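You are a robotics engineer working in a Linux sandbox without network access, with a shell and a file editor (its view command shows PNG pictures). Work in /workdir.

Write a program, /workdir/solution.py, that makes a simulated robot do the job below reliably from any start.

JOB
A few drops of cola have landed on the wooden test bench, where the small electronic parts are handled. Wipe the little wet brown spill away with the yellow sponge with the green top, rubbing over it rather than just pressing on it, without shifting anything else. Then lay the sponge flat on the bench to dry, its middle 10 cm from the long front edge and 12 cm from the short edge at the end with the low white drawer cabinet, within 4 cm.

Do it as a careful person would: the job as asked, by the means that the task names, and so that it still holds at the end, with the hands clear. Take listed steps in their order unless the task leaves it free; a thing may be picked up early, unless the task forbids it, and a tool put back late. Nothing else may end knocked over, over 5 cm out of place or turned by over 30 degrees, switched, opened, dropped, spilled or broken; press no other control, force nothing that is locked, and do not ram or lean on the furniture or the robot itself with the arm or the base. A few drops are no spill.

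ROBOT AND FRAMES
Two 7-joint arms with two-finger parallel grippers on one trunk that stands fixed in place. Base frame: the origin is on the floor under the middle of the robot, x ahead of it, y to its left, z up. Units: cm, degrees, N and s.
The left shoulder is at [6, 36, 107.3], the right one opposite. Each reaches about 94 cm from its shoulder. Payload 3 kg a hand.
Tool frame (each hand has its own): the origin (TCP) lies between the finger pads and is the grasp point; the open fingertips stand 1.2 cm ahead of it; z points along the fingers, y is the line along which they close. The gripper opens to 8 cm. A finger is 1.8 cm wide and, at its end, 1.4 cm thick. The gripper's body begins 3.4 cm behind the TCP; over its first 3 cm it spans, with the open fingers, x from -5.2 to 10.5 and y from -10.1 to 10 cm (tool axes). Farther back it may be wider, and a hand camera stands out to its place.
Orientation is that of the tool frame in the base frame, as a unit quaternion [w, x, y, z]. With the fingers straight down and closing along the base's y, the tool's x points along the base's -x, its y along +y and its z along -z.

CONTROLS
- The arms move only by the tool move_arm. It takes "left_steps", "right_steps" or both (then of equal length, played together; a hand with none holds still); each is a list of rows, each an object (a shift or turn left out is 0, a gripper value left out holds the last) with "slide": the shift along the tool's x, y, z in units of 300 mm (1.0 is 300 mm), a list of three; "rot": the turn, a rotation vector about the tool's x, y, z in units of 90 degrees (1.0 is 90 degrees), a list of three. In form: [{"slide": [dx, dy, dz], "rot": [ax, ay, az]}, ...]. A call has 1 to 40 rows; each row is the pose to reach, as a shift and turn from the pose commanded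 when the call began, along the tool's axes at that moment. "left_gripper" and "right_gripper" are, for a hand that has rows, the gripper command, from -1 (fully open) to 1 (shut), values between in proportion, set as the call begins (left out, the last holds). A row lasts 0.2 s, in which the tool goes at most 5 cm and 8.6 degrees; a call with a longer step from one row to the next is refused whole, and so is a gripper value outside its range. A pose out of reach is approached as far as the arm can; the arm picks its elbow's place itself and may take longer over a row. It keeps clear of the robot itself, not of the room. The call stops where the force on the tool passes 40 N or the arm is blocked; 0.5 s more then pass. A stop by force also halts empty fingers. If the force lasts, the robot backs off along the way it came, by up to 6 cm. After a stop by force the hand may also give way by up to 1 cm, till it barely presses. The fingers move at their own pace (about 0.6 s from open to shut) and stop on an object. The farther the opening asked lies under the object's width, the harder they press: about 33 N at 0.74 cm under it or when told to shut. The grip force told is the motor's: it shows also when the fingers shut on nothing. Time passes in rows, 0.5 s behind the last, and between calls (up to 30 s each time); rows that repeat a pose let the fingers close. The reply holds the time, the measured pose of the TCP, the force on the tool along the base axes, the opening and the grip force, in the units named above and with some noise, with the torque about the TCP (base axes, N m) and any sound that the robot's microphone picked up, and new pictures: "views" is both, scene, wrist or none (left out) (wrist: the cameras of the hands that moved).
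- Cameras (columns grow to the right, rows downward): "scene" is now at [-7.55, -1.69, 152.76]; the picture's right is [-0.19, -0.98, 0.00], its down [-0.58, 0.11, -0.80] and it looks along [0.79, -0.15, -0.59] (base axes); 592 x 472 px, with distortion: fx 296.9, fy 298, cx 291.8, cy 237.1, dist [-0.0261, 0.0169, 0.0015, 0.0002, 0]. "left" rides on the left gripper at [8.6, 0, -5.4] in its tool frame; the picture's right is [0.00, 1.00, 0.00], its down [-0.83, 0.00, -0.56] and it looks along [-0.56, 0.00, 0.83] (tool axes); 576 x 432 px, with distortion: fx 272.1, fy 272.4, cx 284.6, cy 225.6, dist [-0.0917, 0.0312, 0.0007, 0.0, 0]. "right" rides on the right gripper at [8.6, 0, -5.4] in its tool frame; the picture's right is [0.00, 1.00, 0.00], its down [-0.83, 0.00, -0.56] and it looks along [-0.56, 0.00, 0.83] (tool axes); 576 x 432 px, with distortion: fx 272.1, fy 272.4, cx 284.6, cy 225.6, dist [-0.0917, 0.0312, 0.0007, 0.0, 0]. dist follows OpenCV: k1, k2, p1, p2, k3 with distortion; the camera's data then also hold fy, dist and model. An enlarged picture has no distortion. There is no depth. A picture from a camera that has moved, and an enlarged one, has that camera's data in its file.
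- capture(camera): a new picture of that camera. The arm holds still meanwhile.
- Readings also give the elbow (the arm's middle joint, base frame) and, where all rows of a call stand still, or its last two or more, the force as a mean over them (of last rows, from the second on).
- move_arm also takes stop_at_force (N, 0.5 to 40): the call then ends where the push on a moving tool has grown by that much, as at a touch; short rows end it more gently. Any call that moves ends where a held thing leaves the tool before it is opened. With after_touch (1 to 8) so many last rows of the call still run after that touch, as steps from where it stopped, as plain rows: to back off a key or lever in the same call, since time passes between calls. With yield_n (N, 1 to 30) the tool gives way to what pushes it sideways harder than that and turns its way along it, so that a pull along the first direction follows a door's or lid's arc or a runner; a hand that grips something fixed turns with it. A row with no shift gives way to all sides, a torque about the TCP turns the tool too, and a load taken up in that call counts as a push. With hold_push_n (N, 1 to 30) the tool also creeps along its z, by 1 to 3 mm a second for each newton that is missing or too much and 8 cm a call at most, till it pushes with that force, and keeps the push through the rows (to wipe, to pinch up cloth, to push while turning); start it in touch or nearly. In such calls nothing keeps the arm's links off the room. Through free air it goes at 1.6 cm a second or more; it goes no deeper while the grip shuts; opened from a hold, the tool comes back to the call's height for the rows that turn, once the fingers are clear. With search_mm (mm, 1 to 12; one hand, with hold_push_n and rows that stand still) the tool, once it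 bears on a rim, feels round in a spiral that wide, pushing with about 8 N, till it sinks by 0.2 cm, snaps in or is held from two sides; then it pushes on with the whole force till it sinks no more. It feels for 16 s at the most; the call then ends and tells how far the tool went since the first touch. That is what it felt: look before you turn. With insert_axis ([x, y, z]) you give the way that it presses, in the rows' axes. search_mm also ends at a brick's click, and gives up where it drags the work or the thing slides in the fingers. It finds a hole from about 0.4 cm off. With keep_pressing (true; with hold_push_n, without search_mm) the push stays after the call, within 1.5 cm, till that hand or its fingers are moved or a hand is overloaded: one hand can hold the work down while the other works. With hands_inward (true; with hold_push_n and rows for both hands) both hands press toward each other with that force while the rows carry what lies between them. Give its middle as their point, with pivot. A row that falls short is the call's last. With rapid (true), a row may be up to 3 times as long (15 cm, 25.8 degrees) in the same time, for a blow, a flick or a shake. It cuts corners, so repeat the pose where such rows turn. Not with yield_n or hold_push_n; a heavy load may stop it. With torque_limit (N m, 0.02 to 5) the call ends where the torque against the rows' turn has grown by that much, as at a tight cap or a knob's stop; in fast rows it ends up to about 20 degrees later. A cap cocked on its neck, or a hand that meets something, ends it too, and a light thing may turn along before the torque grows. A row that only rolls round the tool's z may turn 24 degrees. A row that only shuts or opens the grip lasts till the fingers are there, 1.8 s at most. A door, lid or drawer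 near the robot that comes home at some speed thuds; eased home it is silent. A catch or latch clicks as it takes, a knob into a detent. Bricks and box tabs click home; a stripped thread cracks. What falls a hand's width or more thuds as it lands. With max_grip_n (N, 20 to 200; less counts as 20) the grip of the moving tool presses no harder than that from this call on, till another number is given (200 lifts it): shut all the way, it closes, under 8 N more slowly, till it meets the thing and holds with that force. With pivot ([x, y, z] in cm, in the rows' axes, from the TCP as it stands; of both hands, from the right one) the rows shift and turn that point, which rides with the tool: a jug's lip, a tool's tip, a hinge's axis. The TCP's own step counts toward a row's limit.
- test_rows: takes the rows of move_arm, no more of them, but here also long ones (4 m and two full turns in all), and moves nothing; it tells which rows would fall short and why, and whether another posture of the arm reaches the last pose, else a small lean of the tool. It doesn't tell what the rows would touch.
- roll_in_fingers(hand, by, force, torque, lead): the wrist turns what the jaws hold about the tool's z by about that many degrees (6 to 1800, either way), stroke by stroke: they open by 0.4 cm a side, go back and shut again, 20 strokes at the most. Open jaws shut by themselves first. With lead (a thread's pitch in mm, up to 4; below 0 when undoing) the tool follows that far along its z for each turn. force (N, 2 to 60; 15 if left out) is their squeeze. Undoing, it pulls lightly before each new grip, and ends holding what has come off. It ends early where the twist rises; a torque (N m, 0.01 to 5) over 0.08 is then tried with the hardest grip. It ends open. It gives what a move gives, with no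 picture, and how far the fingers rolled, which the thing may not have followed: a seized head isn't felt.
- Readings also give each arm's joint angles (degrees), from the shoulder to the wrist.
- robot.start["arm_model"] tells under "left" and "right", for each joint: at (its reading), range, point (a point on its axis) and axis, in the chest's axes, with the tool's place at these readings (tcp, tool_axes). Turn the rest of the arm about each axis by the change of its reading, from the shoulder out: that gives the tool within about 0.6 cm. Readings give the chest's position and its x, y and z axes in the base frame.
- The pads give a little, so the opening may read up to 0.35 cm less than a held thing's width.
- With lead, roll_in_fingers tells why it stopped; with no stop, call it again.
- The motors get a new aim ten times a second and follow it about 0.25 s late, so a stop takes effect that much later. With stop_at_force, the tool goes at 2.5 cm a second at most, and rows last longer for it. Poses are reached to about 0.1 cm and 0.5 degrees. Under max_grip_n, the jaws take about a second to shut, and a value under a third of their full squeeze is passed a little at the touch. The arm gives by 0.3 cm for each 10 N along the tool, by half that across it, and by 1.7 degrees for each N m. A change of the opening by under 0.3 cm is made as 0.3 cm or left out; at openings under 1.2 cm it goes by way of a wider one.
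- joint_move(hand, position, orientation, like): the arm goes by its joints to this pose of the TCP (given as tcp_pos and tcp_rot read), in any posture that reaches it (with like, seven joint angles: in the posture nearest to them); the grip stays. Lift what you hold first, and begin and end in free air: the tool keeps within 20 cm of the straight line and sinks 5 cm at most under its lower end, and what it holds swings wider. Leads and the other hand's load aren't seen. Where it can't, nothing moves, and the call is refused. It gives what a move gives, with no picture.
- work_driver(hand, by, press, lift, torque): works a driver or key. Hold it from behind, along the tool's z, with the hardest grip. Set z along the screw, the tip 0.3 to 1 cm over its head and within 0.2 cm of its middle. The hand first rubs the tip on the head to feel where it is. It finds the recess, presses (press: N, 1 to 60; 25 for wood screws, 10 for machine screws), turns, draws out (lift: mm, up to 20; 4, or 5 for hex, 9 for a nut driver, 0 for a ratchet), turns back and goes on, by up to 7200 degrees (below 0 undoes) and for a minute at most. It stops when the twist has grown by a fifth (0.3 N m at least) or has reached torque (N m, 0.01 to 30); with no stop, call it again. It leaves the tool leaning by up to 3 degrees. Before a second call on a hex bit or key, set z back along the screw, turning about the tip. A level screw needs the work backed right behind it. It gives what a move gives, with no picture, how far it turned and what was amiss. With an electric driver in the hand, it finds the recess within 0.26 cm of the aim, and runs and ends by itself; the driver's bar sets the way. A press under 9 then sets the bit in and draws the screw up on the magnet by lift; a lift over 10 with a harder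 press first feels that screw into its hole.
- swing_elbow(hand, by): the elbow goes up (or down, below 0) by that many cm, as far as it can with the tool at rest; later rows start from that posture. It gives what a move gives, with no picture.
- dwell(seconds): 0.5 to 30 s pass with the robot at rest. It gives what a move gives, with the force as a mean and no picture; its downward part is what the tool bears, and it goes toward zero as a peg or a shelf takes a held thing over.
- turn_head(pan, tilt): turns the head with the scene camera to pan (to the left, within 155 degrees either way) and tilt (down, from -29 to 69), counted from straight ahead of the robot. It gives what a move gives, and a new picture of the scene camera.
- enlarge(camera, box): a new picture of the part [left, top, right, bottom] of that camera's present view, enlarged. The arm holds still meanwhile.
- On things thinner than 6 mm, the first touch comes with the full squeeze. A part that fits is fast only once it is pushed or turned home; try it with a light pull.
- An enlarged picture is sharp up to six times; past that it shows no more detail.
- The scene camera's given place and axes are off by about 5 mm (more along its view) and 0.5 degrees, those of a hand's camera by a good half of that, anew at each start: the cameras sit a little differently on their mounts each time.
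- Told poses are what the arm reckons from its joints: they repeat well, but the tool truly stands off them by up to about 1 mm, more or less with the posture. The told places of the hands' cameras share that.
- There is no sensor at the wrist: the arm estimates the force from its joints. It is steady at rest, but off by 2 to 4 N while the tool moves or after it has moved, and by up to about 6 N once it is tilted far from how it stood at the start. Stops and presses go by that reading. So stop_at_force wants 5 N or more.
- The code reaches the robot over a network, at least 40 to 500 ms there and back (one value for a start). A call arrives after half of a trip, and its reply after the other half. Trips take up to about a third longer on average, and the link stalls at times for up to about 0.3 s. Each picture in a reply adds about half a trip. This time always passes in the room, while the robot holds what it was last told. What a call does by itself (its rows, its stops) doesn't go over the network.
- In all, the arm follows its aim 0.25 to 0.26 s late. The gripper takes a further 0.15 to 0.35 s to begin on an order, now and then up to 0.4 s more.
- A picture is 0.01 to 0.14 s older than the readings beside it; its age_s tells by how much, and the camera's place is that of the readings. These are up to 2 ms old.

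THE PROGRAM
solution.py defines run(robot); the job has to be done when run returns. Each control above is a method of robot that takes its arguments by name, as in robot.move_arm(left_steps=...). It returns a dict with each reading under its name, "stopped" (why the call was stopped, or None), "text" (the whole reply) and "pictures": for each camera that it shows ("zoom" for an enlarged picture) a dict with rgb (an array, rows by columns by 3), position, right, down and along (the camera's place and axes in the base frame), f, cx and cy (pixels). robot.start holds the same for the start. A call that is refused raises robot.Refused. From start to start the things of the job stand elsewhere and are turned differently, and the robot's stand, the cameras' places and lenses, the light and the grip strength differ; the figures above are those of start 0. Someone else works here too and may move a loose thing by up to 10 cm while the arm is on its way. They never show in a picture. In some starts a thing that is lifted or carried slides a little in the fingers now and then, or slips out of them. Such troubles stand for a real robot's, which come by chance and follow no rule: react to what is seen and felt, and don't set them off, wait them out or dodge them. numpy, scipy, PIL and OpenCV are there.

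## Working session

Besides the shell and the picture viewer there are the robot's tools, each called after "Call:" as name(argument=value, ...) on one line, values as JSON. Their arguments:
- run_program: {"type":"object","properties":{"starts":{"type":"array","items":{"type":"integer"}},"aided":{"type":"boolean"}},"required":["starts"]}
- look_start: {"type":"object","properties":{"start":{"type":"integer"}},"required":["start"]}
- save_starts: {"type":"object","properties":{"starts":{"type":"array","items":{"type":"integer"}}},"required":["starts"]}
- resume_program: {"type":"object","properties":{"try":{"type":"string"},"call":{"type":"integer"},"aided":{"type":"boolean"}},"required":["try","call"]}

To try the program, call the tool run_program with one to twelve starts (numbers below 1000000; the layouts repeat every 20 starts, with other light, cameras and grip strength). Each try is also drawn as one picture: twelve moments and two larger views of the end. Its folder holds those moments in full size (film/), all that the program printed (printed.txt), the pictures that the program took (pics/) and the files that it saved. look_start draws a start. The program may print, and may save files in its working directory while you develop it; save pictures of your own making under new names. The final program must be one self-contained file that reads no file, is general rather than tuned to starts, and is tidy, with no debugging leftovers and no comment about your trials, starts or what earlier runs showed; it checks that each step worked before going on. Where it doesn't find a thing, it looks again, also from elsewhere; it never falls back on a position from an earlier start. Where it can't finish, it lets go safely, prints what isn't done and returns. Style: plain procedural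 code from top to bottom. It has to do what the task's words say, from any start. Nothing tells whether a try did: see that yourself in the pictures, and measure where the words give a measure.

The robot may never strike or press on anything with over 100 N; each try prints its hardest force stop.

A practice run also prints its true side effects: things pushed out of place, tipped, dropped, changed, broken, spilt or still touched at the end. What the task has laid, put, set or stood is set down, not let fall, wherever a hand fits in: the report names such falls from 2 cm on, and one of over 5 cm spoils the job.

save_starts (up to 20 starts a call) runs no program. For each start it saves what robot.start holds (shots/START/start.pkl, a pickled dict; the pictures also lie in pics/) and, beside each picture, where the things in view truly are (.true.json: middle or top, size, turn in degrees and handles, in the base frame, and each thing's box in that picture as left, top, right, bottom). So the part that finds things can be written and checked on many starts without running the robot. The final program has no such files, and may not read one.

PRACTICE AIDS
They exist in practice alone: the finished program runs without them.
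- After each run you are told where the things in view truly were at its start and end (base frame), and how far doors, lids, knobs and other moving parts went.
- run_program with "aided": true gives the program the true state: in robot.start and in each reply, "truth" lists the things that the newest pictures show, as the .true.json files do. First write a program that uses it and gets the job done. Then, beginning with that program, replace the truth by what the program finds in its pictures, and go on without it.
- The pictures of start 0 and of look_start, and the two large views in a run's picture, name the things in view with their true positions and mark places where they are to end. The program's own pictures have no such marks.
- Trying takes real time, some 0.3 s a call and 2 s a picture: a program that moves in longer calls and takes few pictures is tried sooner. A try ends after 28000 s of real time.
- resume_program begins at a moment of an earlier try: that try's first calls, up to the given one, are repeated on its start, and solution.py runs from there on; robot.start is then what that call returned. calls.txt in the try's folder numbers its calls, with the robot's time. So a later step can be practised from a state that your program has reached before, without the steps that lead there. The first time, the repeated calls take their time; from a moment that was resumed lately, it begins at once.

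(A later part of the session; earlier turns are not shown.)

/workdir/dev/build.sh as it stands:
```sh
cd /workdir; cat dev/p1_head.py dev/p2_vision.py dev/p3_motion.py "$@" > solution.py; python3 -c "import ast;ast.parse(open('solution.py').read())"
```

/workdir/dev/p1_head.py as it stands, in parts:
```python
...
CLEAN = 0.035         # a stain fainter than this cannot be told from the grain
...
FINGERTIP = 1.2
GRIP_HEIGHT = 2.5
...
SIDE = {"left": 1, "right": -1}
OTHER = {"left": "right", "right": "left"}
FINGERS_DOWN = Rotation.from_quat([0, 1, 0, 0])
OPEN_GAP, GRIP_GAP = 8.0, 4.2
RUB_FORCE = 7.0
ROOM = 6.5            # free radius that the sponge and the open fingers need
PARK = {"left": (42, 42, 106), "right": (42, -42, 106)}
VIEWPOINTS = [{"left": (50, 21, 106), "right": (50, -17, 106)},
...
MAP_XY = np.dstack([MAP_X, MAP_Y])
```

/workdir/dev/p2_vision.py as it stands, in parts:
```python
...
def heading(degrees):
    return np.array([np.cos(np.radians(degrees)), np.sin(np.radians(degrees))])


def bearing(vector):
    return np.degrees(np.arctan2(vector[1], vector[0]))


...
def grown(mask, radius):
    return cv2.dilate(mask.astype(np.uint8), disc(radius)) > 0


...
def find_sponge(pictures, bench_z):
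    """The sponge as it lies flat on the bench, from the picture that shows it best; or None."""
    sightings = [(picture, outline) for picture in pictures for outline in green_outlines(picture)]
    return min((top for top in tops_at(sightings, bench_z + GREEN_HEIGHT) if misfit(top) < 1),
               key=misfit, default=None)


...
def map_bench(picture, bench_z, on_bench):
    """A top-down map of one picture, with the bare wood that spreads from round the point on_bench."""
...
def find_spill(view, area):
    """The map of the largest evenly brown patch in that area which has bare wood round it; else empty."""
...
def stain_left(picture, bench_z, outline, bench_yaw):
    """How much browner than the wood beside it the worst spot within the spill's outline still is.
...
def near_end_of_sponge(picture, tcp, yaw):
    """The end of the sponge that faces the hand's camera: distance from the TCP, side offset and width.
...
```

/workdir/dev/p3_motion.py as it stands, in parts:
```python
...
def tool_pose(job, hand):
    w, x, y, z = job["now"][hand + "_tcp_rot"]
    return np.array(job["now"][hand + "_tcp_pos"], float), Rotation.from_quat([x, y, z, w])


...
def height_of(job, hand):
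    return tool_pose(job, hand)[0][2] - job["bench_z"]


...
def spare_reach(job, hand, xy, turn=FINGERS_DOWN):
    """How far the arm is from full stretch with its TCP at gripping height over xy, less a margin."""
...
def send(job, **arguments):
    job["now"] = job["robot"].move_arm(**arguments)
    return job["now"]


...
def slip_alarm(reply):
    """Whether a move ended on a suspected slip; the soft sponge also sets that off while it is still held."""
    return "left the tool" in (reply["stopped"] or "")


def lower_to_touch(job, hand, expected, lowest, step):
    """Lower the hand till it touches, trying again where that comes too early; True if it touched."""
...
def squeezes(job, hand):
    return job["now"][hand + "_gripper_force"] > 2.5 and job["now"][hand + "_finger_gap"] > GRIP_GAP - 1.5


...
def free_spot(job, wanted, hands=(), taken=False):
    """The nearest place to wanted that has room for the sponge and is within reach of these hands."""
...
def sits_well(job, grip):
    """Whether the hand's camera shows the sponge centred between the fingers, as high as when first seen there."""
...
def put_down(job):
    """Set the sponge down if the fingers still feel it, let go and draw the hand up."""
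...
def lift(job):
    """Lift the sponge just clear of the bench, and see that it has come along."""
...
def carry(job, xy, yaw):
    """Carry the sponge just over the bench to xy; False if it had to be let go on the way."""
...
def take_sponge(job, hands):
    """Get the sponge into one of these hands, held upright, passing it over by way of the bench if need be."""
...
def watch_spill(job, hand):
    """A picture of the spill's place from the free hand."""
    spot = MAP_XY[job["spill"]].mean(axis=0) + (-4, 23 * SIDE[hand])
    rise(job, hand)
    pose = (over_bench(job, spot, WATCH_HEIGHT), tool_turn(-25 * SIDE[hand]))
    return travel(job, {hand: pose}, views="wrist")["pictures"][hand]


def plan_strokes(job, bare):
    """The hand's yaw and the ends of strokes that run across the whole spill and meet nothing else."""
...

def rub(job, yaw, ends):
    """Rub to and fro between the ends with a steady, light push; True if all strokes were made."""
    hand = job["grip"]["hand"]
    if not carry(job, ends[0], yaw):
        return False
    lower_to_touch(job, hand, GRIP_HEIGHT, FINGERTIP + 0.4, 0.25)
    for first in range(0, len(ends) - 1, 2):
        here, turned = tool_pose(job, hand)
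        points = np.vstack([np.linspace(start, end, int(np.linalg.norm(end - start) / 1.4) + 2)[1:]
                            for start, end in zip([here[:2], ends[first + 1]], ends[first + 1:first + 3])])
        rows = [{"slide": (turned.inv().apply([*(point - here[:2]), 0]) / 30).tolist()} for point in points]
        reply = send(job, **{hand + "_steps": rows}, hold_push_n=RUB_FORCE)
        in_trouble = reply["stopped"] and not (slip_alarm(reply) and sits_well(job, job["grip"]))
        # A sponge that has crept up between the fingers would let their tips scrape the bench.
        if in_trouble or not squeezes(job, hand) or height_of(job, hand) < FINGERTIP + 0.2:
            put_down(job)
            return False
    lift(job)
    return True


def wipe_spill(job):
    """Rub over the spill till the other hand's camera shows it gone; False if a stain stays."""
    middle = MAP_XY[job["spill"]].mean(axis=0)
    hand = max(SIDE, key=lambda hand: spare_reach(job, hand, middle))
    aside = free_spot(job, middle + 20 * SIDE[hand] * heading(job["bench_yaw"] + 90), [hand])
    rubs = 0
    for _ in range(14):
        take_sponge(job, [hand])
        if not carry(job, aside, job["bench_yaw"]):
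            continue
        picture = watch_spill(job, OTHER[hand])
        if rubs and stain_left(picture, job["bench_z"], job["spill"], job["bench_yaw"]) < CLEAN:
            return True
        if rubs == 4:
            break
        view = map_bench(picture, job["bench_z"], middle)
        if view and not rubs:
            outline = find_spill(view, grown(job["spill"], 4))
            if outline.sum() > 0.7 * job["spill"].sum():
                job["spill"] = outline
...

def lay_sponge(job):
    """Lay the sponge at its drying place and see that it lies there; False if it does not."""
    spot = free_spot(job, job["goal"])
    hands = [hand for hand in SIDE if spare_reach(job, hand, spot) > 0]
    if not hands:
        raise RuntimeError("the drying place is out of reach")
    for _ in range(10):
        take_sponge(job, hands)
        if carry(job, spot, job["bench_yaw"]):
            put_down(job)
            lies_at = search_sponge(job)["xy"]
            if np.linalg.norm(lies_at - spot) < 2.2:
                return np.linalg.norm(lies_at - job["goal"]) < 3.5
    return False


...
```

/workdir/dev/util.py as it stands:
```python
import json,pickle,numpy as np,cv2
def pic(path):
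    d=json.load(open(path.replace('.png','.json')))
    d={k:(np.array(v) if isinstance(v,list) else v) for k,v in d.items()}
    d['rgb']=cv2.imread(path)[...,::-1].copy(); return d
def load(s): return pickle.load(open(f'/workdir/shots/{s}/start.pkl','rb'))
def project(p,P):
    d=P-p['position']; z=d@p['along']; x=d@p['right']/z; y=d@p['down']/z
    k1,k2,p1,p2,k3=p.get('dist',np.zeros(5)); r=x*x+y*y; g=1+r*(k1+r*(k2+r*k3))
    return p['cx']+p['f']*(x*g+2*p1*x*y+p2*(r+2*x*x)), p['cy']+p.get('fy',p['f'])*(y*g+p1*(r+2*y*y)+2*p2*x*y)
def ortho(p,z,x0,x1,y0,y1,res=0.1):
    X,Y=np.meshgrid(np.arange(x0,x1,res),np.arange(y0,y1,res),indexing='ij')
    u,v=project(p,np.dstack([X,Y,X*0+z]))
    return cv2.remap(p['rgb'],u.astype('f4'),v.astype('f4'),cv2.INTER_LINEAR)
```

Call:
run_program(starts=[742270,576424,97472,761141,182262,312613,846568,842396,784145,101089])

```text
start 742270: the program ran to its end; ended at 731 s after 345 calls; force stops 0; side effects: none; picture: runs/013_start742270/film.png
truly, at the start (base frame, cm): sponge middle [79.6, -12.7, 77.6]; test bench top [93.5, 45.0, 76.0], turned -90.0 degrees
truly, at the end (base frame, cm): sponge middle [67.2, -17.8, 77.6]; test bench top [93.5, 45.0, 76.0], turned -90.0 degrees
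truly, parts that move: cell test button slides from 0 (shut) to 2 (open) mm: -0 at the start, -0 to -0 on the way, -0 at the end; copy button slides from 0 (shut) to 2 (open) mm: -0 at the start, -0 to -0 on the way, -0 at the end; backup drive power switch turns from -12 (shut) to 12 (open) degrees: -12 at the start, -12 to -12 on the way, -12 at the end; charger drain button slides from 0 (shut) to 2 (open) mm: -0 at the start, -0 to -0 on the way, -0 at the end; cell tester cradle spring contact slides from 0 (shut) to 5 (open) mm: -0 at the start, -0 to -0 on the way, -0 at the end; erase button slides from 0 (shut) to 2 (open) mm: -0 at the start, -0 to -0 on the way, -0 at the end; stop button slides from 0 (shut) to 2 (open) mm: -0 at the start, -0 to -0 on the way, -0 at the end; record button slides from 0 (shut) to 2 (open) mm: -0 at the start, -0 to -0 on the way, -0 at the end
Done: the spill is wiped away and the sponge lies flat at its drying place.

start 576424: the program ran to its end; ended at 87 s after 40 calls; force stops 0; side effects: none; picture: runs/013_start576424/film.png
truly, at the start (base frame, cm): sponge middle [74.1, -2.4, 77.6]
truly, at the end (base frame, cm): sponge middle [66.9, -7.3, 77.6]
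truly, parts that move: cell test button slides from 0 (shut) to 2 (open) mm: -0 at the start, -0 to -0 on the way, -0 at the end; copy button slides from 0 (shut) to 2 (open) mm: -0 at the start, -0 to -0 on the way, -0 at the end; backup drive power switch turns from -12 (shut) to 12 (open) degrees: -12 at the start, -12 to -12 on the way, -12 at the end; stop button slides from 0 (shut) to 2 (open) mm: -0 at the start, -0 to -0 on the way, -0 at the end; record button slides from 0 (shut) to 2 (open) mm: -0 at the start, -0 to -0 on the way, -0 at the end; recorder power switch turns from -12 (shut) to 12 (open) degrees: -12 at the start, -12 to -12 on the way, -12 at the end; charger drain button slides from 0 (shut) to 2 (open) mm: -0 at the start, -0 to -0 on the way, -0 at the end; level meter power button slides from 0 (shut) to 2 (open) mm: -0 at the start, -0 to -0 on the way, -0 at the end
Done: the spill is wiped away and the sponge lies flat at its drying place.

start 97472: the program ran to its end; ended at 95 s after 40 calls; force stops 0; side effects: none; picture: runs/013_start97472/film.png
truly, at the start (base frame, cm): sponge middle [72.8, -3.1, 77.6]; green AA cell middle [84.0, 16.5, 76.7], turned -76.0 degrees; blue AA cell middle [83.0, 9.2, 76.7], turned -55.0 degrees; cell tester cradle spring contact middle [85.7, 27.0, 79.0], slid to -0.0 (shut 0.0, open 0.5); cell test button middle [87.0, 23.6, 78.5], slid to -0.0 (shut 0.0, open 0.2); white AA cell middle [88.5, 12.5, 76.7], turned -112.0 degrees; cell tester middle [88.5, 25.5, 77.6], turned -80.0 degrees; card backup drive middle [84.5, 37.5, 77.8], turned -101.0 degrees; orange AA cell middle [89.5, 6.5, 76.7], turned -95.0 degrees; clear adapter pack middle [86.5, -2.5,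 76.8], turned -99.0 degrees
truly, at the end (base frame, cm): sponge middle [61.5, -12.6, 77.6]; copy button middle [82.4, 37.9, 79.9], slid to -0.0 (shut 0.0, open 0.2); green AA cell middle [84.0, 16.5, 76.7], turned -76.0 degrees
truly, parts that move: cell tester cradle spring contact slides from 0 (shut) to 5 (open) mm: -0 at the start, -0 to -0 on the way, -0 at the end; cell test button slides from 0 (shut) to 2 (open) mm: -0 at the start, -0 to -0 on the way, -0 at the end; copy button slides from 0 (shut) to 2 (open) mm: -0 at the start, -0 to -0 on the way, -0 at the end; backup drive power switch turns from -12 (shut) to 12 (open) degrees: -12 at the start, -12 to -12 on the way, -12 at the end; recorder power switch turns from -12 (shut) to 12 (open) degrees: -12 at the start, -12 to -12 on the way, -12 at the end; level meter power button slides from 0 (shut) to 2 (open) mm: -0 at the start, -0 to -0 on the way, -0 at the end; stop button slides from 0 (shut) to 2 (open) mm: -0 at the start, -0 to -0 on the way, -0 at the end; record button slides from 0 (shut) to 2 (open) mm: -0 at the start, -0 to -0 on the way, -0 at the end
Done: the spill is wiped away and the sponge lies flat at its drying place.

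start 761141: the program ran to its end; ended at 123 s after 56 calls; force stops 0; side effects: none; picture: runs/013_start761141/film.png
truly, at the start (base frame, cm): sponge middle [72.1, -12.2, 77.6]; cell test button middle [87.0, 18.6, 78.5], slid to -0.0 (shut 0.0, open 0.2); green AA cell middle [84.0, 11.5, 76.7], turned -76.0 degrees; copy button middle [82.4, 32.9, 79.9], slid to -0.0 (shut 0.0, open 0.2); blue AA cell middle [83.0, 4.2, 76.7], turned -55.0 degrees; red memory card middle [86.3, 32.2, 79.5], turned -101.0 degrees; cell tester middle [88.5, 20.5, 77.6], turned -80.0 degrees; card backup drive middle [84.5, 32.5, 77.8], turned -101.0 degrees; backup drive power switch middle [84.6, 35.8, 80.0], turned to -12.0 degrees (shut -12.0, open 12.0); white AA cell middle [88.5, 7.5, 76.7], turned -112.0 degrees; orange AA cell middle [89.5, 1.5, 76.7], turned -95.0 degrees; erase button middle [84.4, 42.7, 80.5], slid to -0.0 (shut 0.0, open 0.2); stop button middle [84.0, 45.3, 80.5], slid to -0.0 (shut 0.0, open 0.2); clear adapter pack middle [86.5, -7.5, 76.8], turned -99.0 degrees
truly, at the end (base frame, cm): sponge middle [61.9, -17.4, 77.6]; test bench top [88.5, 45.0, 76.0], turned -90.0 degrees; copy button middle [82.4, 32.9, 79.9], slid to -0.0 (shut 0.0, open 0.2)
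truly, parts that move: cell test button slides from 0 (shut) to 2 (open) mm: -0 at the start, -0 to -0 on the way, -0 at the end; copy button slides from 0 (shut) to 2 (open) mm: -0 at the start, -0 to -0 on the way, -0 at the end; backup drive power switch turns from -12 (shut) to 12 (open) degrees: -12 at the start, -12 to -12 on the way, -12 at the end; erase button slides from 0 (shut) to 2 (open) mm: -0 at the start, -0 to -0 on the way, -0 at the end; stop button slides from 0 (shut) to 2 (open) mm: -0 at the start, -0 to -0 on the way, -0 at the end; charger drain button slides from 0 (shut) to 2 (open) mm: -0 at the start, -0 to -0 on the way, -0 at the end; record button slides from 0 (shut) to 2 (open) mm: -0 at the start, -0 to -0 on the way, -0 at the end; recorder power switch turns from -12 (shut) to 12 (open) degrees: -12 at the start, -12 to -12 on the way, -12 at the end
Done: the spill is wiped away and the sponge lies flat at its drying place.

start 182262: the program ran to its end; ended at 125 s after 55 calls; force stops 0; side effects: none; picture: runs/013_start182262/film.png
truly, at the start (base frame, cm): sponge middle [72.2, -11.7, 77.6]; green AA cell middle [84.0, 11.5, 76.7], turned -76.0 degrees; copy button middle [82.4, 32.9, 79.9], slid to -0.0 (shut 0.0, open 0.2); cell test button middle [87.0, 18.6, 78.5], slid to -0.0 (shut 0.0, open 0.2); blue AA cell middle [83.0, 4.2, 76.7], turned -55.0 degrees; red memory card middle [86.3, 32.1, 79.5], turned -101.0 degrees; cell tester middle [88.5, 20.5, 77.6], turned -80.0 degrees; card backup drive middle [84.5, 32.5, 77.8], turned -101.0 degrees; backup drive power switch middle [84.6, 35.8, 80.0], turned to -12.0 degrees (shut -12.0, open 12.0); white AA cell middle [88.5,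 7.5, 76.7], turned -112.0 degrees; orange AA cell middle [89.5, 1.5, 76.7], turned -95.0 degrees; erase button middle [84.4, 42.7, 80.5], slid to -0.0 (shut 0.0, open 0.2); stop button middle [84.0, 45.3, 80.5], slid to -0.0 (shut 0.0, open 0.2)
truly, at the end (base frame, cm): sponge middle [61.7, -17.6, 77.6]; test bench top [88.5, 45.0, 76.0], turned -90.0 degrees; copy button middle [82.4, 32.9, 79.9], slid to -0.0 (shut 0.0, open 0.2)
truly, parts that move: copy button slides from 0 (shut) to 2 (open) mm: -0 at the start, -0 to -0 on the way, -0 at the end; cell test button slides from 0 (shut) to 2 (open) mm: -0 at the start, -0 to -0 on the way, -0 at the end; backup drive power switch turns from -12 (shut) to 12 (open) degrees: -12 at the start, -12 to -12 on the way, -12 at the end; erase button slides from 0 (shut) to 2 (open) mm: -0 at the start, -0 to -0 on the way, -0 at the end; stop button slides from 0 (shut) to 2 (open) mm: -0 at the start, -0 to -0 on the way, -0 at the end; charger drain button slides from 0 (shut) to 2 (open) mm: -0 at the start, -0 to -0 on the way, -0 at the end; cell tester cradle spring contact slides from 0 (shut) to 5 (open) mm: -0 at the start, -0 to -0 on the way, -0 at the end; record button slides from 0 (shut) to 2 (open) mm: -0 at the start, -0 to -0 on the way, -0 at the end
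Done: the spill is wiped away and the sponge lies flat at its drying place.

start 312613: the program ran to its end; ended at 86 s after 42 calls; force stops 0; side effects: none; picture: runs/013_start312613/film.png
truly, at the start (base frame, cm): sponge middle [74.4, -3.0, 77.6]; green AA cell middle [89.0, 16.5, 76.7], turned -76.0 degrees; copy button middle [87.4, 37.9, 79.9], slid to -0.0 (shut 0.0, open 0.2); blue AA cell middle [88.0, 9.2, 76.7], turned -55.0 degrees; cell test button middle [92.0, 23.6, 78.5], slid to -0.0 (shut 0.0, open 0.2); card backup drive middle [89.5, 37.5, 77.8], turned -101.0 degrees; red memory card middle [91.3, 37.2, 79.5], turned -101.0 degrees; cell tester middle [93.5, 25.5, 77.6], turned -80.0 degrees; white AA cell middle [93.5, 12.5, 76.7], turned -112.0 degrees
truly, at the end (base frame, cm): sponge middle [66.3, -12.8, 77.6]; test bench top [93.5, 50.0, 76.0], turned -90.0 degrees
truly, parts that move: copy button slides from 0 (shut) to 2 (open) mm: -0 at the start, -0 to -0 on the way, -0 at the end; cell test button slides from 0 (shut) to 2 (open) mm: -0 at the start, -0 to -0 on the way, -0 at the end; backup drive power switch turns from -12 (shut) to 12 (open) degrees: -12 at the start, -12 to -12 on the way, -12 at the end; erase button slides from 0 (shut) to 2 (open) mm: -0 at the start, -0 to -0 on the way, -0 at the end; stop button slides from 0 (shut) to 2 (open) mm: -0 at the start, -0 to -0 on the way, -0 at the end; record button slides from 0 (shut) to 2 (open) mm: -0 at the start, -0 to -0 on the way, -0 at the end; recorder power switch turns from -12 (shut) to 12 (open) degrees: -12 at the start, -12 to -12 on the way, -12 at the end; charger drain button slides from 0 (shut) to 2 (open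) mm: -0 at the start, -0 to -0 on the way, -0 at the end
Done: the spill is wiped away and the sponge lies flat at its drying place.

start 846568: the program ran to its end; ended at 100 s after 41 calls; force stops 0; side effects: none; picture: runs/013_start846568/film.png
truly, at the start (base frame, cm): sponge middle [75.3, 6.4, 77.6]; test bench top [93.5, 55.0, 76.0], turned -90.0 degrees; copy button middle [87.4, 42.9, 79.9], slid to -0.0 (shut 0.0, open 0.2); green AA cell middle [89.0, 21.5, 76.7], turned -76.0 degrees; cell test button middle [92.0, 28.6, 78.5], slid to -0.0 (shut 0.0, open 0.2); blue AA cell middle [88.0, 14.2, 76.7], turned -55.0 degrees; card backup drive middle [89.5, 42.5, 77.8], turned -101.0 degrees; backup drive power switch middle [89.6, 45.8, 80.0], turned to -12.0 degrees (shut -12.0, open 12.0); red memory card middle [91.3, 42.1, 79.5], turned -101.0 degrees; cell tester middle [93.5, 30.5, 77.6], turned -80.0 degrees
truly, at the end (base frame, cm): sponge middle [66.8, -7.6, 77.6]
truly, parts that move: copy button slides from 0 (shut) to 2 (open) mm: -0 at the start, -0 to -0 on the way, -0 at the end; cell test button slides from 0 (shut) to 2 (open) mm: -0 at the start, -0 to -0 on the way, -0 at the end; backup drive power switch turns from -12 (shut) to 12 (open) degrees: -12 at the start, -12 to -12 on the way, -12 at the end; erase button slides from 0 (shut) to 2 (open) mm: -0 at the start, -0 to -0 on the way, -0 at the end; stop button slides from 0 (shut) to 2 (open) mm: -0 at the start, -0 to -0 on the way, -0 at the end; record button slides from 0 (shut) to 2 (open) mm: -0 at the start, -0 to -0 on the way, -0 at the end; recorder power switch turns from -12 (shut) to 12 (open) degrees: -12 at the start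, -12 to -12 on the way, -12 at the end; charger drain button slides from 0 (shut) to 2 (open) mm: -0 at the start, -0 to -0 on the way, -0 at the end
Done: the spill is wiped away and the sponge lies flat at its drying place.

start 842396: the program ran to its end; ended at 136 s after 56 calls; force stops 0; side effects: none; picture: runs/013_start842396/film.png
truly, at the start (base frame, cm): sponge middle [77.3, -8.4, 77.6]; green AA cell middle [89.0, 16.5, 76.7], turned -76.0 degrees; copy button middle [87.4, 37.9, 79.9], slid to -0.0 (shut 0.0, open 0.2); cell test button middle [92.0, 23.6, 78.5], slid to -0.0 (shut 0.0, open 0.2); blue AA cell middle [88.0, 9.2, 76.7], turned -55.0 degrees; card backup drive middle [89.5, 37.5, 77.8], turned -101.0 degrees; red memory card middle [91.3, 37.1, 79.5], turned -101.0 degrees; cell tester middle [93.5, 25.5, 77.6], turned -80.0 degrees; backup drive power switch middle [89.6, 40.8, 80.0], turned to -12.0 degrees (shut -12.0, open 12.0); white AA cell middle [93.5, 12.5, 76.7], turned -112.0 degrees; erase button middle [89.4, 47.7, 80.5], slid to -0.0 (shut 0.0, open 0.2); orange AA cell middle [94.5, 6.5, 76.7], turned -95.0 degrees
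truly, at the end (base frame, cm): sponge middle [67.0, -12.4, 77.6]; test bench top [93.5, 50.0, 76.0], turned -90.0 degrees
truly, parts that move: copy button slides from 0 (shut) to 2 (open) mm: -0 at the start, -0 to -0 on the way, -0 at the end; cell test button slides from 0 (shut) to 2 (open) mm: -0 at the start, -0 to -0 on the way, -0 at the end; backup drive power switch turns from -12 (shut) to 12 (open) degrees: -12 at the start, -12 to -12 on the way, -12 at the end; erase button slides from 0 (shut) to 2 (open) mm: -0 at the start, -0 to -0 on the way, -0 at the end; charger drain button slides from 0 (shut) to 2 (open) mm: -0 at the start, -0 to -0 on the way, -0 at the end; recorder power switch turns from -12 (shut) to 12 (open) degrees: -12 at the start, -12 to -12 on the way, -12 at the end; level meter power button slides from 0 (shut) to 2 (open) mm: -0 at the start, -0 to -0 on the way, -0 at the end; record button slides from 0 (shut) to 2 (open) mm: -0 at the start, -0 to -0 on the way, -0 at the end
Done: the spill is wiped away and the sponge lies flat at its drying place.

start 784145: the program ran to its end; ended at 130 s after 71 calls; force stops 0; side effects: none; picture: runs/013_start784145/film.png
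truly, at the start (base frame, cm): sponge middle [77.5, -12.8, 77.6]; copy button middle [87.4, 32.9, 79.9], slid to -0.0 (shut 0.0, open 0.2); backup drive power switch middle [89.6, 35.8, 80.0], turned to -12.0 degrees (shut -12.0, open 12.0); card backup drive middle [89.5, 32.5, 77.8], turned -101.0 degrees
truly, at the end (base frame, cm): sponge middle [66.9, -17.9, 77.6]; test bench top [93.5, 45.0, 76.0], turned -90.0 degrees
truly, parts that move: copy button slides from 0 (shut) to 2 (open) mm: -0 at the start, -0 to -0 on the way, -0 at the end; backup drive power switch turns from -12 (shut) to 12 (open) degrees: -12 at the start, -12 to -12 on the way, -12 at the end; cell test button slides from 0 (shut) to 2 (open) mm: -0 at the start, -0 to -0 on the way, -0 at the end; charger drain button slides from 0 (shut) to 2 (open) mm: -0 at the start, -0 to -0 on the way, -0 at the end; cell tester cradle spring contact slides from 0 (shut) to 5 (open) mm: -0 at the start, -0 to -0 on the way, -0 at the end; erase button slides from 0 (shut) to 2 (open) mm: -0 at the start, -0 to -0 on the way, -0 at the end; stop button slides from 0 (shut) to 2 (open) mm: -0 at the start, -0 to -0 on the way, -0 at the end; record button slides from 0 (shut) to 2 (open) mm: -0 at the start, -0 to -0 on the way, -0 at the end
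Done: the spill is wiped away and the sponge lies flat at its drying place.

start 101089: the program ran to its end; ended at 111 s after 56 calls; force stops 0; side effects: none; picture: runs/013_start101089/film.png
truly, at the start (base frame, cm): sponge middle [71.9, -16.5, 77.6]; copy button middle [82.4, 32.9, 79.9], slid to -0.0 (shut 0.0, open 0.2); clear adapter pack middle [86.5, -7.5, 76.8], turned -99.0 degrees; green AA cell middle [84.0, 11.5, 76.7], turned -76.0 degrees; cell test button middle [87.0, 18.6, 78.5], slid to -0.0 (shut 0.0, open 0.2); backup drive power switch middle [84.6, 35.8, 80.0], turned to -12.0 degrees (shut -12.0, open 12.0)
truly, at the end (base frame, cm): sponge middle [61.9, -17.5, 77.6]; test bench top [88.5, 45.0, 76.0], turned -90.0 degrees; copy button middle [82.4, 32.9, 79.9], slid to -0.0 (shut 0.0, open 0.2)
truly, parts that move: copy button slides from 0 (shut) to 2 (open) mm: -0 at the start, -0 to -0 on the way, -0 at the end; cell test button slides from 0 (shut) to 2 (open) mm: -0 at the start, -0 to -0 on the way, -0 at the end; backup drive power switch turns from -12 (shut) to 12 (open) degrees: -12 at the start, -12 to -12 on the way, -12 at the end; cell tester cradle spring contact slides from 0 (shut) to 5 (open) mm: -0 at the start, -0 to -0 on the way, -0 at the end; recorder power switch turns from -12 (shut) to 12 (open) degrees: -12 at the start, -12 to -12 on the way, -12 at the end; stop button slides from 0 (shut) to 2 (open) mm: -0 at the start, -0 to -0 on the way, -0 at the end; record button slides from 0 (shut) to 2 (open) mm: -0 at the start, -0 to -0 on the way, -0 at the end; charger drain button slides from 0 (shut) to 2 (open) mm: -0 at the start, -0 to -0 on the way, -0 at the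 end
Done: the spill is wiped away and the sponge lies flat at its drying place.
```

```bash
cd /workdir && cp solution.py dev/solution_v1.py && sh dev/build.sh dev/trace.py
```

```text
(no output)
```

Call:
run_program(starts=[742270], aided=true)

```text
start 742270: the program ran to its end; ended at 152 s after 71 calls; force stops 0; side effects: none; picture: runs/014_start742270/film.png
truly, at the start (base frame, cm): sponge middle [79.6, -12.7, 77.6]; test bench top [93.5, 45.0, 76.0], turned -90.0 degrees
truly, at the end (base frame, cm): sponge middle [67.2, -17.8, 77.6]; test bench top [93.5, 45.0, 76.0], turned -90.0 degrees
truly, parts that move: cell test button slides from 0 (shut) to 2 (open) mm: -0 at the start, -0 to -0 on the way, -0 at the end; copy button slides from 0 (shut) to 2 (open) mm: -0 at the start, -0 to -0 on the way, -0 at the end; backup drive power switch turns from -12 (shut) to 12 (open) degrees: -12 at the start, -12 to -12 on the way, -12 at the end; charger drain button slides from 0 (shut) to 2 (open) mm: -0 at the start, -0 to -0 on the way, -0 at the end; cell tester cradle spring contact slides from 0 (shut) to 5 (open) mm: -0 at the start, -0 to -0 on the way, -0 at the end; erase button slides from 0 (shut) to 2 (open) mm: -0 at the start, -0 to -0 on the way, -0 at the end; stop button slides from 0 (shut) to 2 (open) mm: -0 at the start, -0 to -0 on the way, -0 at the end; record button slides from 0 (shut) to 2 (open) mm: -0 at the start, -0 to -0 on the way, -0 at the end
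Done: the spill is wiped away and the sponge lies flat at its drying place.
```

```bash
cd /workdir && ls runs/013_start742270; ls runs/013_start742270/pics | grep png | sed 's/.png//; s/_left/L/; s/_right/R/' | tr '\n' ' '; python3 - <<'EOF'
import sys,glob; sys.path.insert(0,'/workdir/dev')
from util import pic
exec(open('/workdir/dev/p1_head.py').read()+open('/workdir/dev/p2_vision.py').read())
print()
for f in sorted(glob.glob('/workdir/runs/013_start742270/pics/*t.png'))[2:60]:
    p=pic(f); 
    y=p['right']; z=0.83*p['along']-0.56*p['down']; z/=np.linalg.norm(z); x=np.cross(y,z)
    tcp=p['position']-8.6*x+5.4*z; yaw=bearing(-x)
    h=tcp[2]-76
    if h<5.5: r=near_end_of_sponge(p,tcp,yaw); r=r and np.round(r,2)
    else:
        r=find_sponge([p],76); r=r and (r['xy'].round(1).tolist(),round(r['yaw']),round(r['length'],1),round(r['width'],1))
    print(f[-13:-4],tcp.round(1),round(yaw),r)
EOF
```

```text
calls.txt
film
film.png
pics
printed.txt
solution.py
000L 000R 000_scene 001L 001R 014R 015R 019R 023R 025R 033L 034L 038L 042L 045L 046R 050L 064L 065L 069L 072L 075L 076R 080L 093L 094L 098L 101L 103L 104R 108L 121L 122L 125L 129L 131L 132R 136L 146L 147L 151L 154L 156L 157R 161L 173L 174L 177L 180L 182L 183R 187L 198L 199L 203L 206L 208L 209R 213L 224L 225L 228L 231L 233L 234R 238L 249L 250L 253L 256L 258L 259R 263L 274L 275L 278L 281L 283L 284R 288L 297L 298L 302L 305L 307L 308R 311L 322L 323L 326L 329L 331L 332R 336L 347L 348L 351L 354L 356L 357R 360L 368L 370L 371R 374L 380R 382R 385R 388R 390R 395L 395R 
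/001_left [ 50.   20.9 106. ] 0 ([78.8, -12.2], 89, 9.1, 6.2)
001_right [ 50. -17. 106.] 0 ([79.8, -12.7], 90, 9.2, 6.2)
014_right [ 80.3 -12.8  91. ] 89 ([79.6, -12.4], 89, 9.5, 6.4)
015_right [ 79.7 -12.3  82.7] 89 ([79.6, -12.4], 89, 9.8, 6.5)
019_right [ 79.5 -12.3  78.5] 89 [ 4.65 -0.08  7.45]
023_right [ 79.6 -12.3  80.7] 89 [ 5.02 -0.01  6.93]
025_right [67.4  0.1 80.8] 89 [ 5.04 -0.03  6.87]
/033_left [67.4  0.1 91.1] -91 ([67.1, -0.3], 89, 9.1, 6.3)
/034_left [67.  -0.2 83. ] -91 ([67.1, -0.2], 89, 9.2, 6.3)
/038_left [66.9 -0.1 78.5] -91 [4.41 0.11 6.66]
/042_left [67.  -0.1 80.9] -91 [ 4.73 -0.35  6.28]
/045_left [72.6 30.  80.8] 0 [ 4.77 -0.36  6.22]
046_right [ 68.6 -12.9 101.1] 25 None
/050_left [72.2 15.5 80.9] 0 [ 4.77 -0.34  6.21]
/064_left [72.1 15.5 91. ] 0 ([72.4, 15.1], 0, 9.2, 6.3)
/065_left [72.5 15.2 83. ] 0 ([72.3, 15.1], 0, 9.1, 6.2)
/069_left [72.2 15.1 78.5] 0 [4.38 0.03 6.65]
/072_left [72.1 15.1 80.8] 0 [ 4.75 -0.33  6.25]
/075_left [72.6 30.  80.9] 0 [ 4.76 -0.34  6.25]
076_right [ 68.2 -12.9 101. ] 25 None
/080_left [72.2 15.5 80.9] 0 [ 4.75 -0.34  6.25]
/093_left [72.1 15.4 91. ] 0 ([72.3, 15.0], 0, 9.2, 6.3)
/094_left [72.3 15.1 82.9] 0 ([72.3, 15.0], 0, 9.2, 6.2)
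/098_left [72.3 15.1 78.5] -1 [ 4.55 -0.06  6.6 ]
/101_left [72.2 15.1 80.8] -1 [ 4.88 -0.32  6.21]
/103_left [72.6 30.1 80.8] 0 [ 4.88 -0.33  6.21]
104_right [ 68.2 -13.  100.9] 25 None
/108_left [72.1 15.4 80.9] 0 [ 4.88 -0.33  6.22]
/121_left [72.3 15.4 91.1] 0 ([72.4, 15.1], 0, 9.2, 6.3)
/122_left [72.4 15.2 82.9] 0 ([72.3, 15.1], 0, 9.1, 6.2)
/125_left [72.2 15.2 78.6] 0 [ 4.45 -0.02  6.56]
/129_left [72.2 15.2 80.8] 0 [ 4.71 -0.33  6.34]
/131_left [72.5 30.1 80.9] 0 [ 4.74 -0.35  6.29]
132_right [ 68.1 -13.1 101.1] 25 None
/136_left [72.2 15.4 80.9] 0 [ 4.74 -0.33  6.28]
/146_left [71.4 15.5 91.1] 0 ([71.6, 15.1], -1, 9.1, 6.3)
/147_left [71.4 15.1 82.9] 0 ([71.4, 15.1], 0, 9.1, 6.2)
/151_left [71.4 15.1 78.6] 0 [ 4.52 -0.04  6.52]
/154_left [71.5 15.2 80.8] 0 [ 4.85 -0.31  6.07]
/156_left [72.6 30.1 80.8] 0 [ 4.85 -0.33  6.08]
157_right [ 68.1 -13.2 101. ] 25 None
/161_left [72.1 15.5 80.8] 0 [ 4.88 -0.32  6.08]
/173_left [72.2 15.4 91.1] -1 ([72.4, 15.1], -1, 9.2, 6.3)
/174_left [72.4 15.2 82.9] 0 ([72.3, 15.0], 0, 9.1, 6.2)
/177_left [72.2 15.1 78.6] 0 [ 4.46 -0.08  6.52]
/180_left [72.2 15.1 80.7] 0 [ 4.83 -0.32  6.1 ]
/182_left [72.7 30.1 80.9] 0 [ 4.8  -0.33  6.13]
183_right [ 68.1 -13.1 101. ] 25 None
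/187_left [72.1 15.5 80.9] 0 [ 4.83 -0.31  6.1 ]
/198_left [72.2 15.4 91.1] 0 ([72.4, 14.9], 0, 9.1, 6.3)
/199_left [72.4 14.9 82.9] 0 ([72.3, 14.9], 0, 9.2, 6.2)
/203_left [72.2 14.9 78.5] 0 [ 4.49 -0.03  6.62]
/206_left [72.2 14.9 80.8] 0 [ 4.8  -0.33  6.24]
/208_left [72.6 30.1 80.9] 0 [ 4.8  -0.33  6.23]
209_right [ 68.1 -13.1 101. ] 25 None
/213_left [72.2 15.4 80.9] 0 [ 4.82 -0.35  6.23]
/224_left [72.1 15.5 91.1] 0 ([72.3, 15.1], 0, 9.2, 6.3)
/225_left [72.3 15.  82.9] 0 ([72.1, 15.1], 0, 9.1, 6.2)
```

```bash
cd /workdir && sed -n 36,75p runs/013_start742270/calls.txt | tr '\n' ';'; echo; grep -B3 -A3 hold_push $(find runs/014_start742270 -name trace.txt) | cut -c1-150; for d in runs/00[6-9]* runs/01[0-2]*; do f=$(find $d -name trace.txt); echo -n "$(basename $d) "; grep hold_push $f | awk '{gsub(/[\],]/,""); printf "%s/%s/%s ", $5, $8, $11}'; echo; done
```

```text
36 75.9 s move_arm;37 78.2 s move_arm;38 78.4 s capture;39 82.1 s move_arm;40 86.0 s move_arm;41 90.0 s move_arm;42 93.9 s move_arm;43 97.8 s move_arm;44 98.7 s move_arm;45 102.0 s move_arm;46 103.7 s move_arm;47 105.0 s move_arm;48 105.9 s move_arm;49 107.3 s move_arm;50 108.4 s move_arm;51 111.0 s move_arm;52 111.2 s capture;53 113.2 s move_arm;54 114.5 s move_arm;55 114.7 s capture;56 117.1 s move_arm;57 117.4 s capture;58 120.2 s move_arm;59 123.2 s move_arm;60 125.5 s move_arm;61 125.7 s capture;62 129.2 s move_arm;63 133.1 s move_arm;64 137.1 s move_arm;65 141.0 s move_arm;66 144.9 s move_arm;67 146.0 s move_arm;68 149.2 s move_arm;69 150.9 s move_arm;70 152.2 s move_arm;71 153.1 s move_arm;72 154.6 s move_arm;73 155.6 s move_arm;74 158.1 s move_arm;75 158.4 s capture;
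    near_end_of_sponge -> (4.825 -0.311 6.207)
    keeps_hold -> True
80.8 L [72.3, 15.42, 78.47] F[-1.0, 2.4, 1.4] gap 4.4 6.3 q4 90.4 {'stop_at_force': 6} stopped in row 12 (left hand): the force on the tool changed by
84.7 L [73.03, 15.03, 77.84] F[-0.6, -4.3, 7.3] gap 4.37 7.2 q4 87.8 {'hold_push_n': 7.0}  
88.6 L [72.19, 15.39, 77.74] F[1.3, -5.0, 5.5] gap 4.37 7.0 q4 90.6 {'hold_push_n': 7.0}  
92.6 L [71.37, 15.43, 77.61] F[-1.3, -4.1, 5.7] gap 4.37 6.9 q4 92.8 {'hold_push_n': 7.0}  
96.5 L [72.21, 15.41, 77.43] F[-0.7, -3.8, 6.3] gap 4.37 7.5 q4 90.4 {'hold_push_n': 7.0}  
98.2 L [72.12, 15.74, 80.41] F[-1.1, 2.3, -0.8] gap 4.35 6.4 q4 91.8   
    near_end_of_sponge -> (4.494 -0.296 6.867)
    keeps_hold -> True
006_start1 77.95/6.8/6.8 77.83/6.5/7.0 77.75/5.4/7.1 77.64/5.8/6.3 
006_start13 77.99/6.9/7.3 77.92/6.5/7.5 77.87/7.6/7.6 77.87/6.1/7.3 
006_start14 77.99/7.5/7.1 77.93/5.9/7.0 77.88/6.2/6.4 77.86/5.5/7.0 
006_start16 77.95/5.8/6.7 77.82/8.0/7.1 77.82/5.3/6.7 77.66/6.9/7.2 
006_start3 78.11/5.7/6.9 78.03/5.6/6.6 78.06/6.5/6.3 77.93/7.0/7.2 
006_start4 77.82/7.4/6.8 77.71/7.8/6.7 77.69/6.7/7.3 77.59/8.3/7.2 
006_start5 77.91/7.3/7.1 77.74/6.5/6.9 77.58/6.5/6.4 77.38/6.8/7.2 77.83/6.9/6.8 77.8/5.9/6.5 77.68/7.0/6.8 77.61/5.1/6.7 
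006_start8 78.21/6.7/6.6 78.14/7.9/6.8 78.2/7.4/7.1 78.28/6.2/6.5 
007_start11 77.99/6.4/6.9 77.92/7.9/6.8 77.9/6.8/6.6 77.87/6.5/7.1 
007_start12 77.96/7.0/6.4 77.84/7.8/6.6 77.79/5.6/7.3 77.66/6.0/7.0 
007_start15 77.94/7.7/6.8 77.84/6.4/7.2 77.86/5.0/7.3 77.72/6.7/6.8 
007_start17 78.19/7.3/6.5 78.18/6.6/7.1 78.22/4.8/6.8 78.13/6.7/7.0 
007_start18 78.08/6.5/6.9 78.04/6.3/6.6 78.03/6.1/6.6 77.99/5.2/6.8 
007_start19 78.11/5.2/7.0 77.99/6.3/7.2 77.98/6.0/6.8 77.92/6.5/6.9 
007_start2 77.86/7.3/7.4 77.81/7.9/7.3 77.74/5.3/6.6 77.64/4.9/6.4 
007_start6 78.03/4.6/6.1 77.95/7.8/6.6 77.92/5.0/6.6 77.86/6.1/6.3 
007_start7 77.85/6.4/6.5 77.75/8.0/6.4 77.67/7.6/6.8 77.52/8.1/7.0 
007_start9 77.92/6.7/7.0 77.89/7.8/7.0 77.87/6.1/6.8 77.8/7.3/6.3 
008_start24 78.11/2.4/6.7 77.92/5.8/7.6 77.78/7.0/7.9 77.71/8.5/7.9 77.66/7.3/6.8 
008_start25 77.86/6.1/6.8 77.77/6.1/6.9 77.68/6.6/7.2 77.56/5.4/6.6 
008_start28 78.05/6.6/6.5 78.01/5.7/6.6 77.98/6.6/6.9 77.98/6.3/6.6 
008_start30 78.02/7.4/7.1 77.96/6.9/7.0 77.91/6.8/7.3 77.89/7.0/7.4 
008_start33 77.92/7.7/6.6 77.86/6.4/6.5 77.78/7.7/7.0 77.73/7.6/7.6 
008_start36 78.1/6.7/7.2 78.04/7.0/6.9 78.0/5.7/6.5 77.94/7.5/6.8 
009_start24 78.29/1.4/6.0 77.89/7.0/6.5 77.87/6.6/7.2 77.68/5.5/7.3 
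009_start25 77.96/6.6/6.5 77.92/6.3/6.8 77.88/6.6/6.7 77.8/6.4/6.9 
009_start30 77.97/6.8/6.6 77.87/6.6/6.9 77.82/6.8/7.2 77.75/8.0/7.1 
009_start36 78.02/4.7/7.1 77.98/6.3/6.5 77.96/6.2/6.8 77.92/7.9/7.2 
010_start20 78.0/6.8/7.1 77.99/6.6/7.9 77.96/5.1/7.3 77.87/7.6/7.5 
010_start23 77.85/8.1/6.5 77.81/5.2/6.9 77.69/7.0/6.9 77.61/6.5/6.5 
010_start29 77.84/5.8/6.1 77.72/6.5/6.4 77.6/6.6/6.5 77.43/6.8/6.8 
010_start34 78.05/5.9/6.6 77.98/6.0/7.6 77.96/6.2/6.8 77.96/6.7/7.1 
010_start38 78.26/5.7/6.5 78.19/6.1/6.5 78.12/5.9/6.3 78.15/5.9/6.3 
011_start26 78.04/6.8/6.1 77.98/6.1/6.7 77.96/7.2/7.1 77.93/5.8/6.5 
011_start28 77.99/7.2/7.1 77.95/7.0/6.9 77.93/6.5/6.6 77.93/6.0/7.2 
011_start33 
011_start39 78.05/6.4/6.6 77.98/7.0/6.8 77.96/6.1/7.0 77.92/6.3/6.5 
012_start33 78.05/5.7/6.6 78.0/6.2/6.8 77.99/6.6/6.6 77.91/5.8/7.1 
```

```bash
cd /workdir && python3 - <<'EOF'
p='dev/p1_head.py'; s=open(p).read()
s=s.replace("OPEN_GAP, GRIP_GAP = 8.0, 4.2","OPEN_GAP, GRIP_GAP = 8.0, 3.2")
s=s.replace("RUB_FORCE = 7.0\n","RUB_FORCE = 7.0\nLEAST_STROKES, MOST_STROKES = 6, 32\n")
open(p,'w').write(s)
p='dev/p3_motion.py'; s=open(p).read()
old=s[s.index('def rub(job'):s.index('def lay_sponge')]
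new='''def rub(job, yaw, ends):
    """Rub to and fro between the ends with a steady, light push; gives the number of strokes made."""
    hand = job["grip"]["hand"]
    if not carry(job, ends[0], yaw):
        return 0
    lower_to_touch(job, hand, GRIP_HEIGHT, FINGERTIP + 0.4, 0.25)
    strokes = 0
    for far_end, near_end in zip(ends[1::2], ends[2::2]):
        here, turned = tool_pose(job, hand)
        points = np.vstack([np.linspace(start, end, int(np.linalg.norm(end - start) / 1.4) + 2)[1:]
                            for start, end in ((here[:2], far_end), (far_end, near_end))])
        rows = [{"slide": (turned.inv().apply([*(point - here[:2]), 0]) / 30).tolist()} for point in points]
        reply = send(job, **{hand + "_steps": rows}, hold_push_n=RUB_FORCE)
        if reply["stopped"]:
            held = slip_alarm(reply) and squeezes(job, hand) and sits_well(job, job["grip"])
        else:
            held = squeezes(job, hand)
            strokes += 2 * held
        # A sponge that has crept up between the fingers would let their tips scrape the bench.
        if not held or height_of(job, hand) < FINGERTIP + 0.3:
            put_down(job)
            return strokes
    lift(job)
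    return strokes


def wipe_spill(job):
    """Rub over the spill till the other hand's camera shows it gone; False if a stain stays."""
    middle = MAP_XY[job["spill"]].mean(axis=0)
    hand = max(SIDE, key=lambda hand: spare_reach(job, hand, middle))
    aside = free_spot(job, middle + 20 * SIDE[hand] * heading(job["bench_yaw"] + 90), [hand])
    strokes = 0
    for _ in range(14):
        take_sponge(job, [hand])
        if not carry(job, aside, job["bench_yaw"]):
            continue
        picture = watch_spill(job, OTHER[hand])
        if strokes >= LEAST_STROKES and stain_left(picture, job["bench_z"], job["spill"], job["bench_yaw"]) < CLEAN:
            return True
        if strokes >= MOST_STROKES:
            break
        view = map_bench(picture, job["bench_z"], middle)
        if view and not strokes:
            outline = find_spill(view, grown(job["spill"], 4))
            if outline.sum() > 0.7 * job["spill"].sum():
                job["spill"] = outline
        strokes += rub(job, *plan_strokes(job, view["bare"] if view else job["bare"]))
    return False


'''
s=s.replace(old,new)
open(p,'w').write(s)
EOF
sh dev/build.sh dev/trace.py
cat > dev/creep.sh <<'EOF'
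for d in "$@"; do f=$(find $d -name trace.txt); echo -n "$(basename $d) "; grep hold_push $f | awk '{gsub(/[\],]/,""); printf "%s/%s/%s/%s ", $5, $8, $10, $11}'; echo " alarms $(grep -c 'left the tool' $f)"; done
EOF
```

```text
(no output)
```

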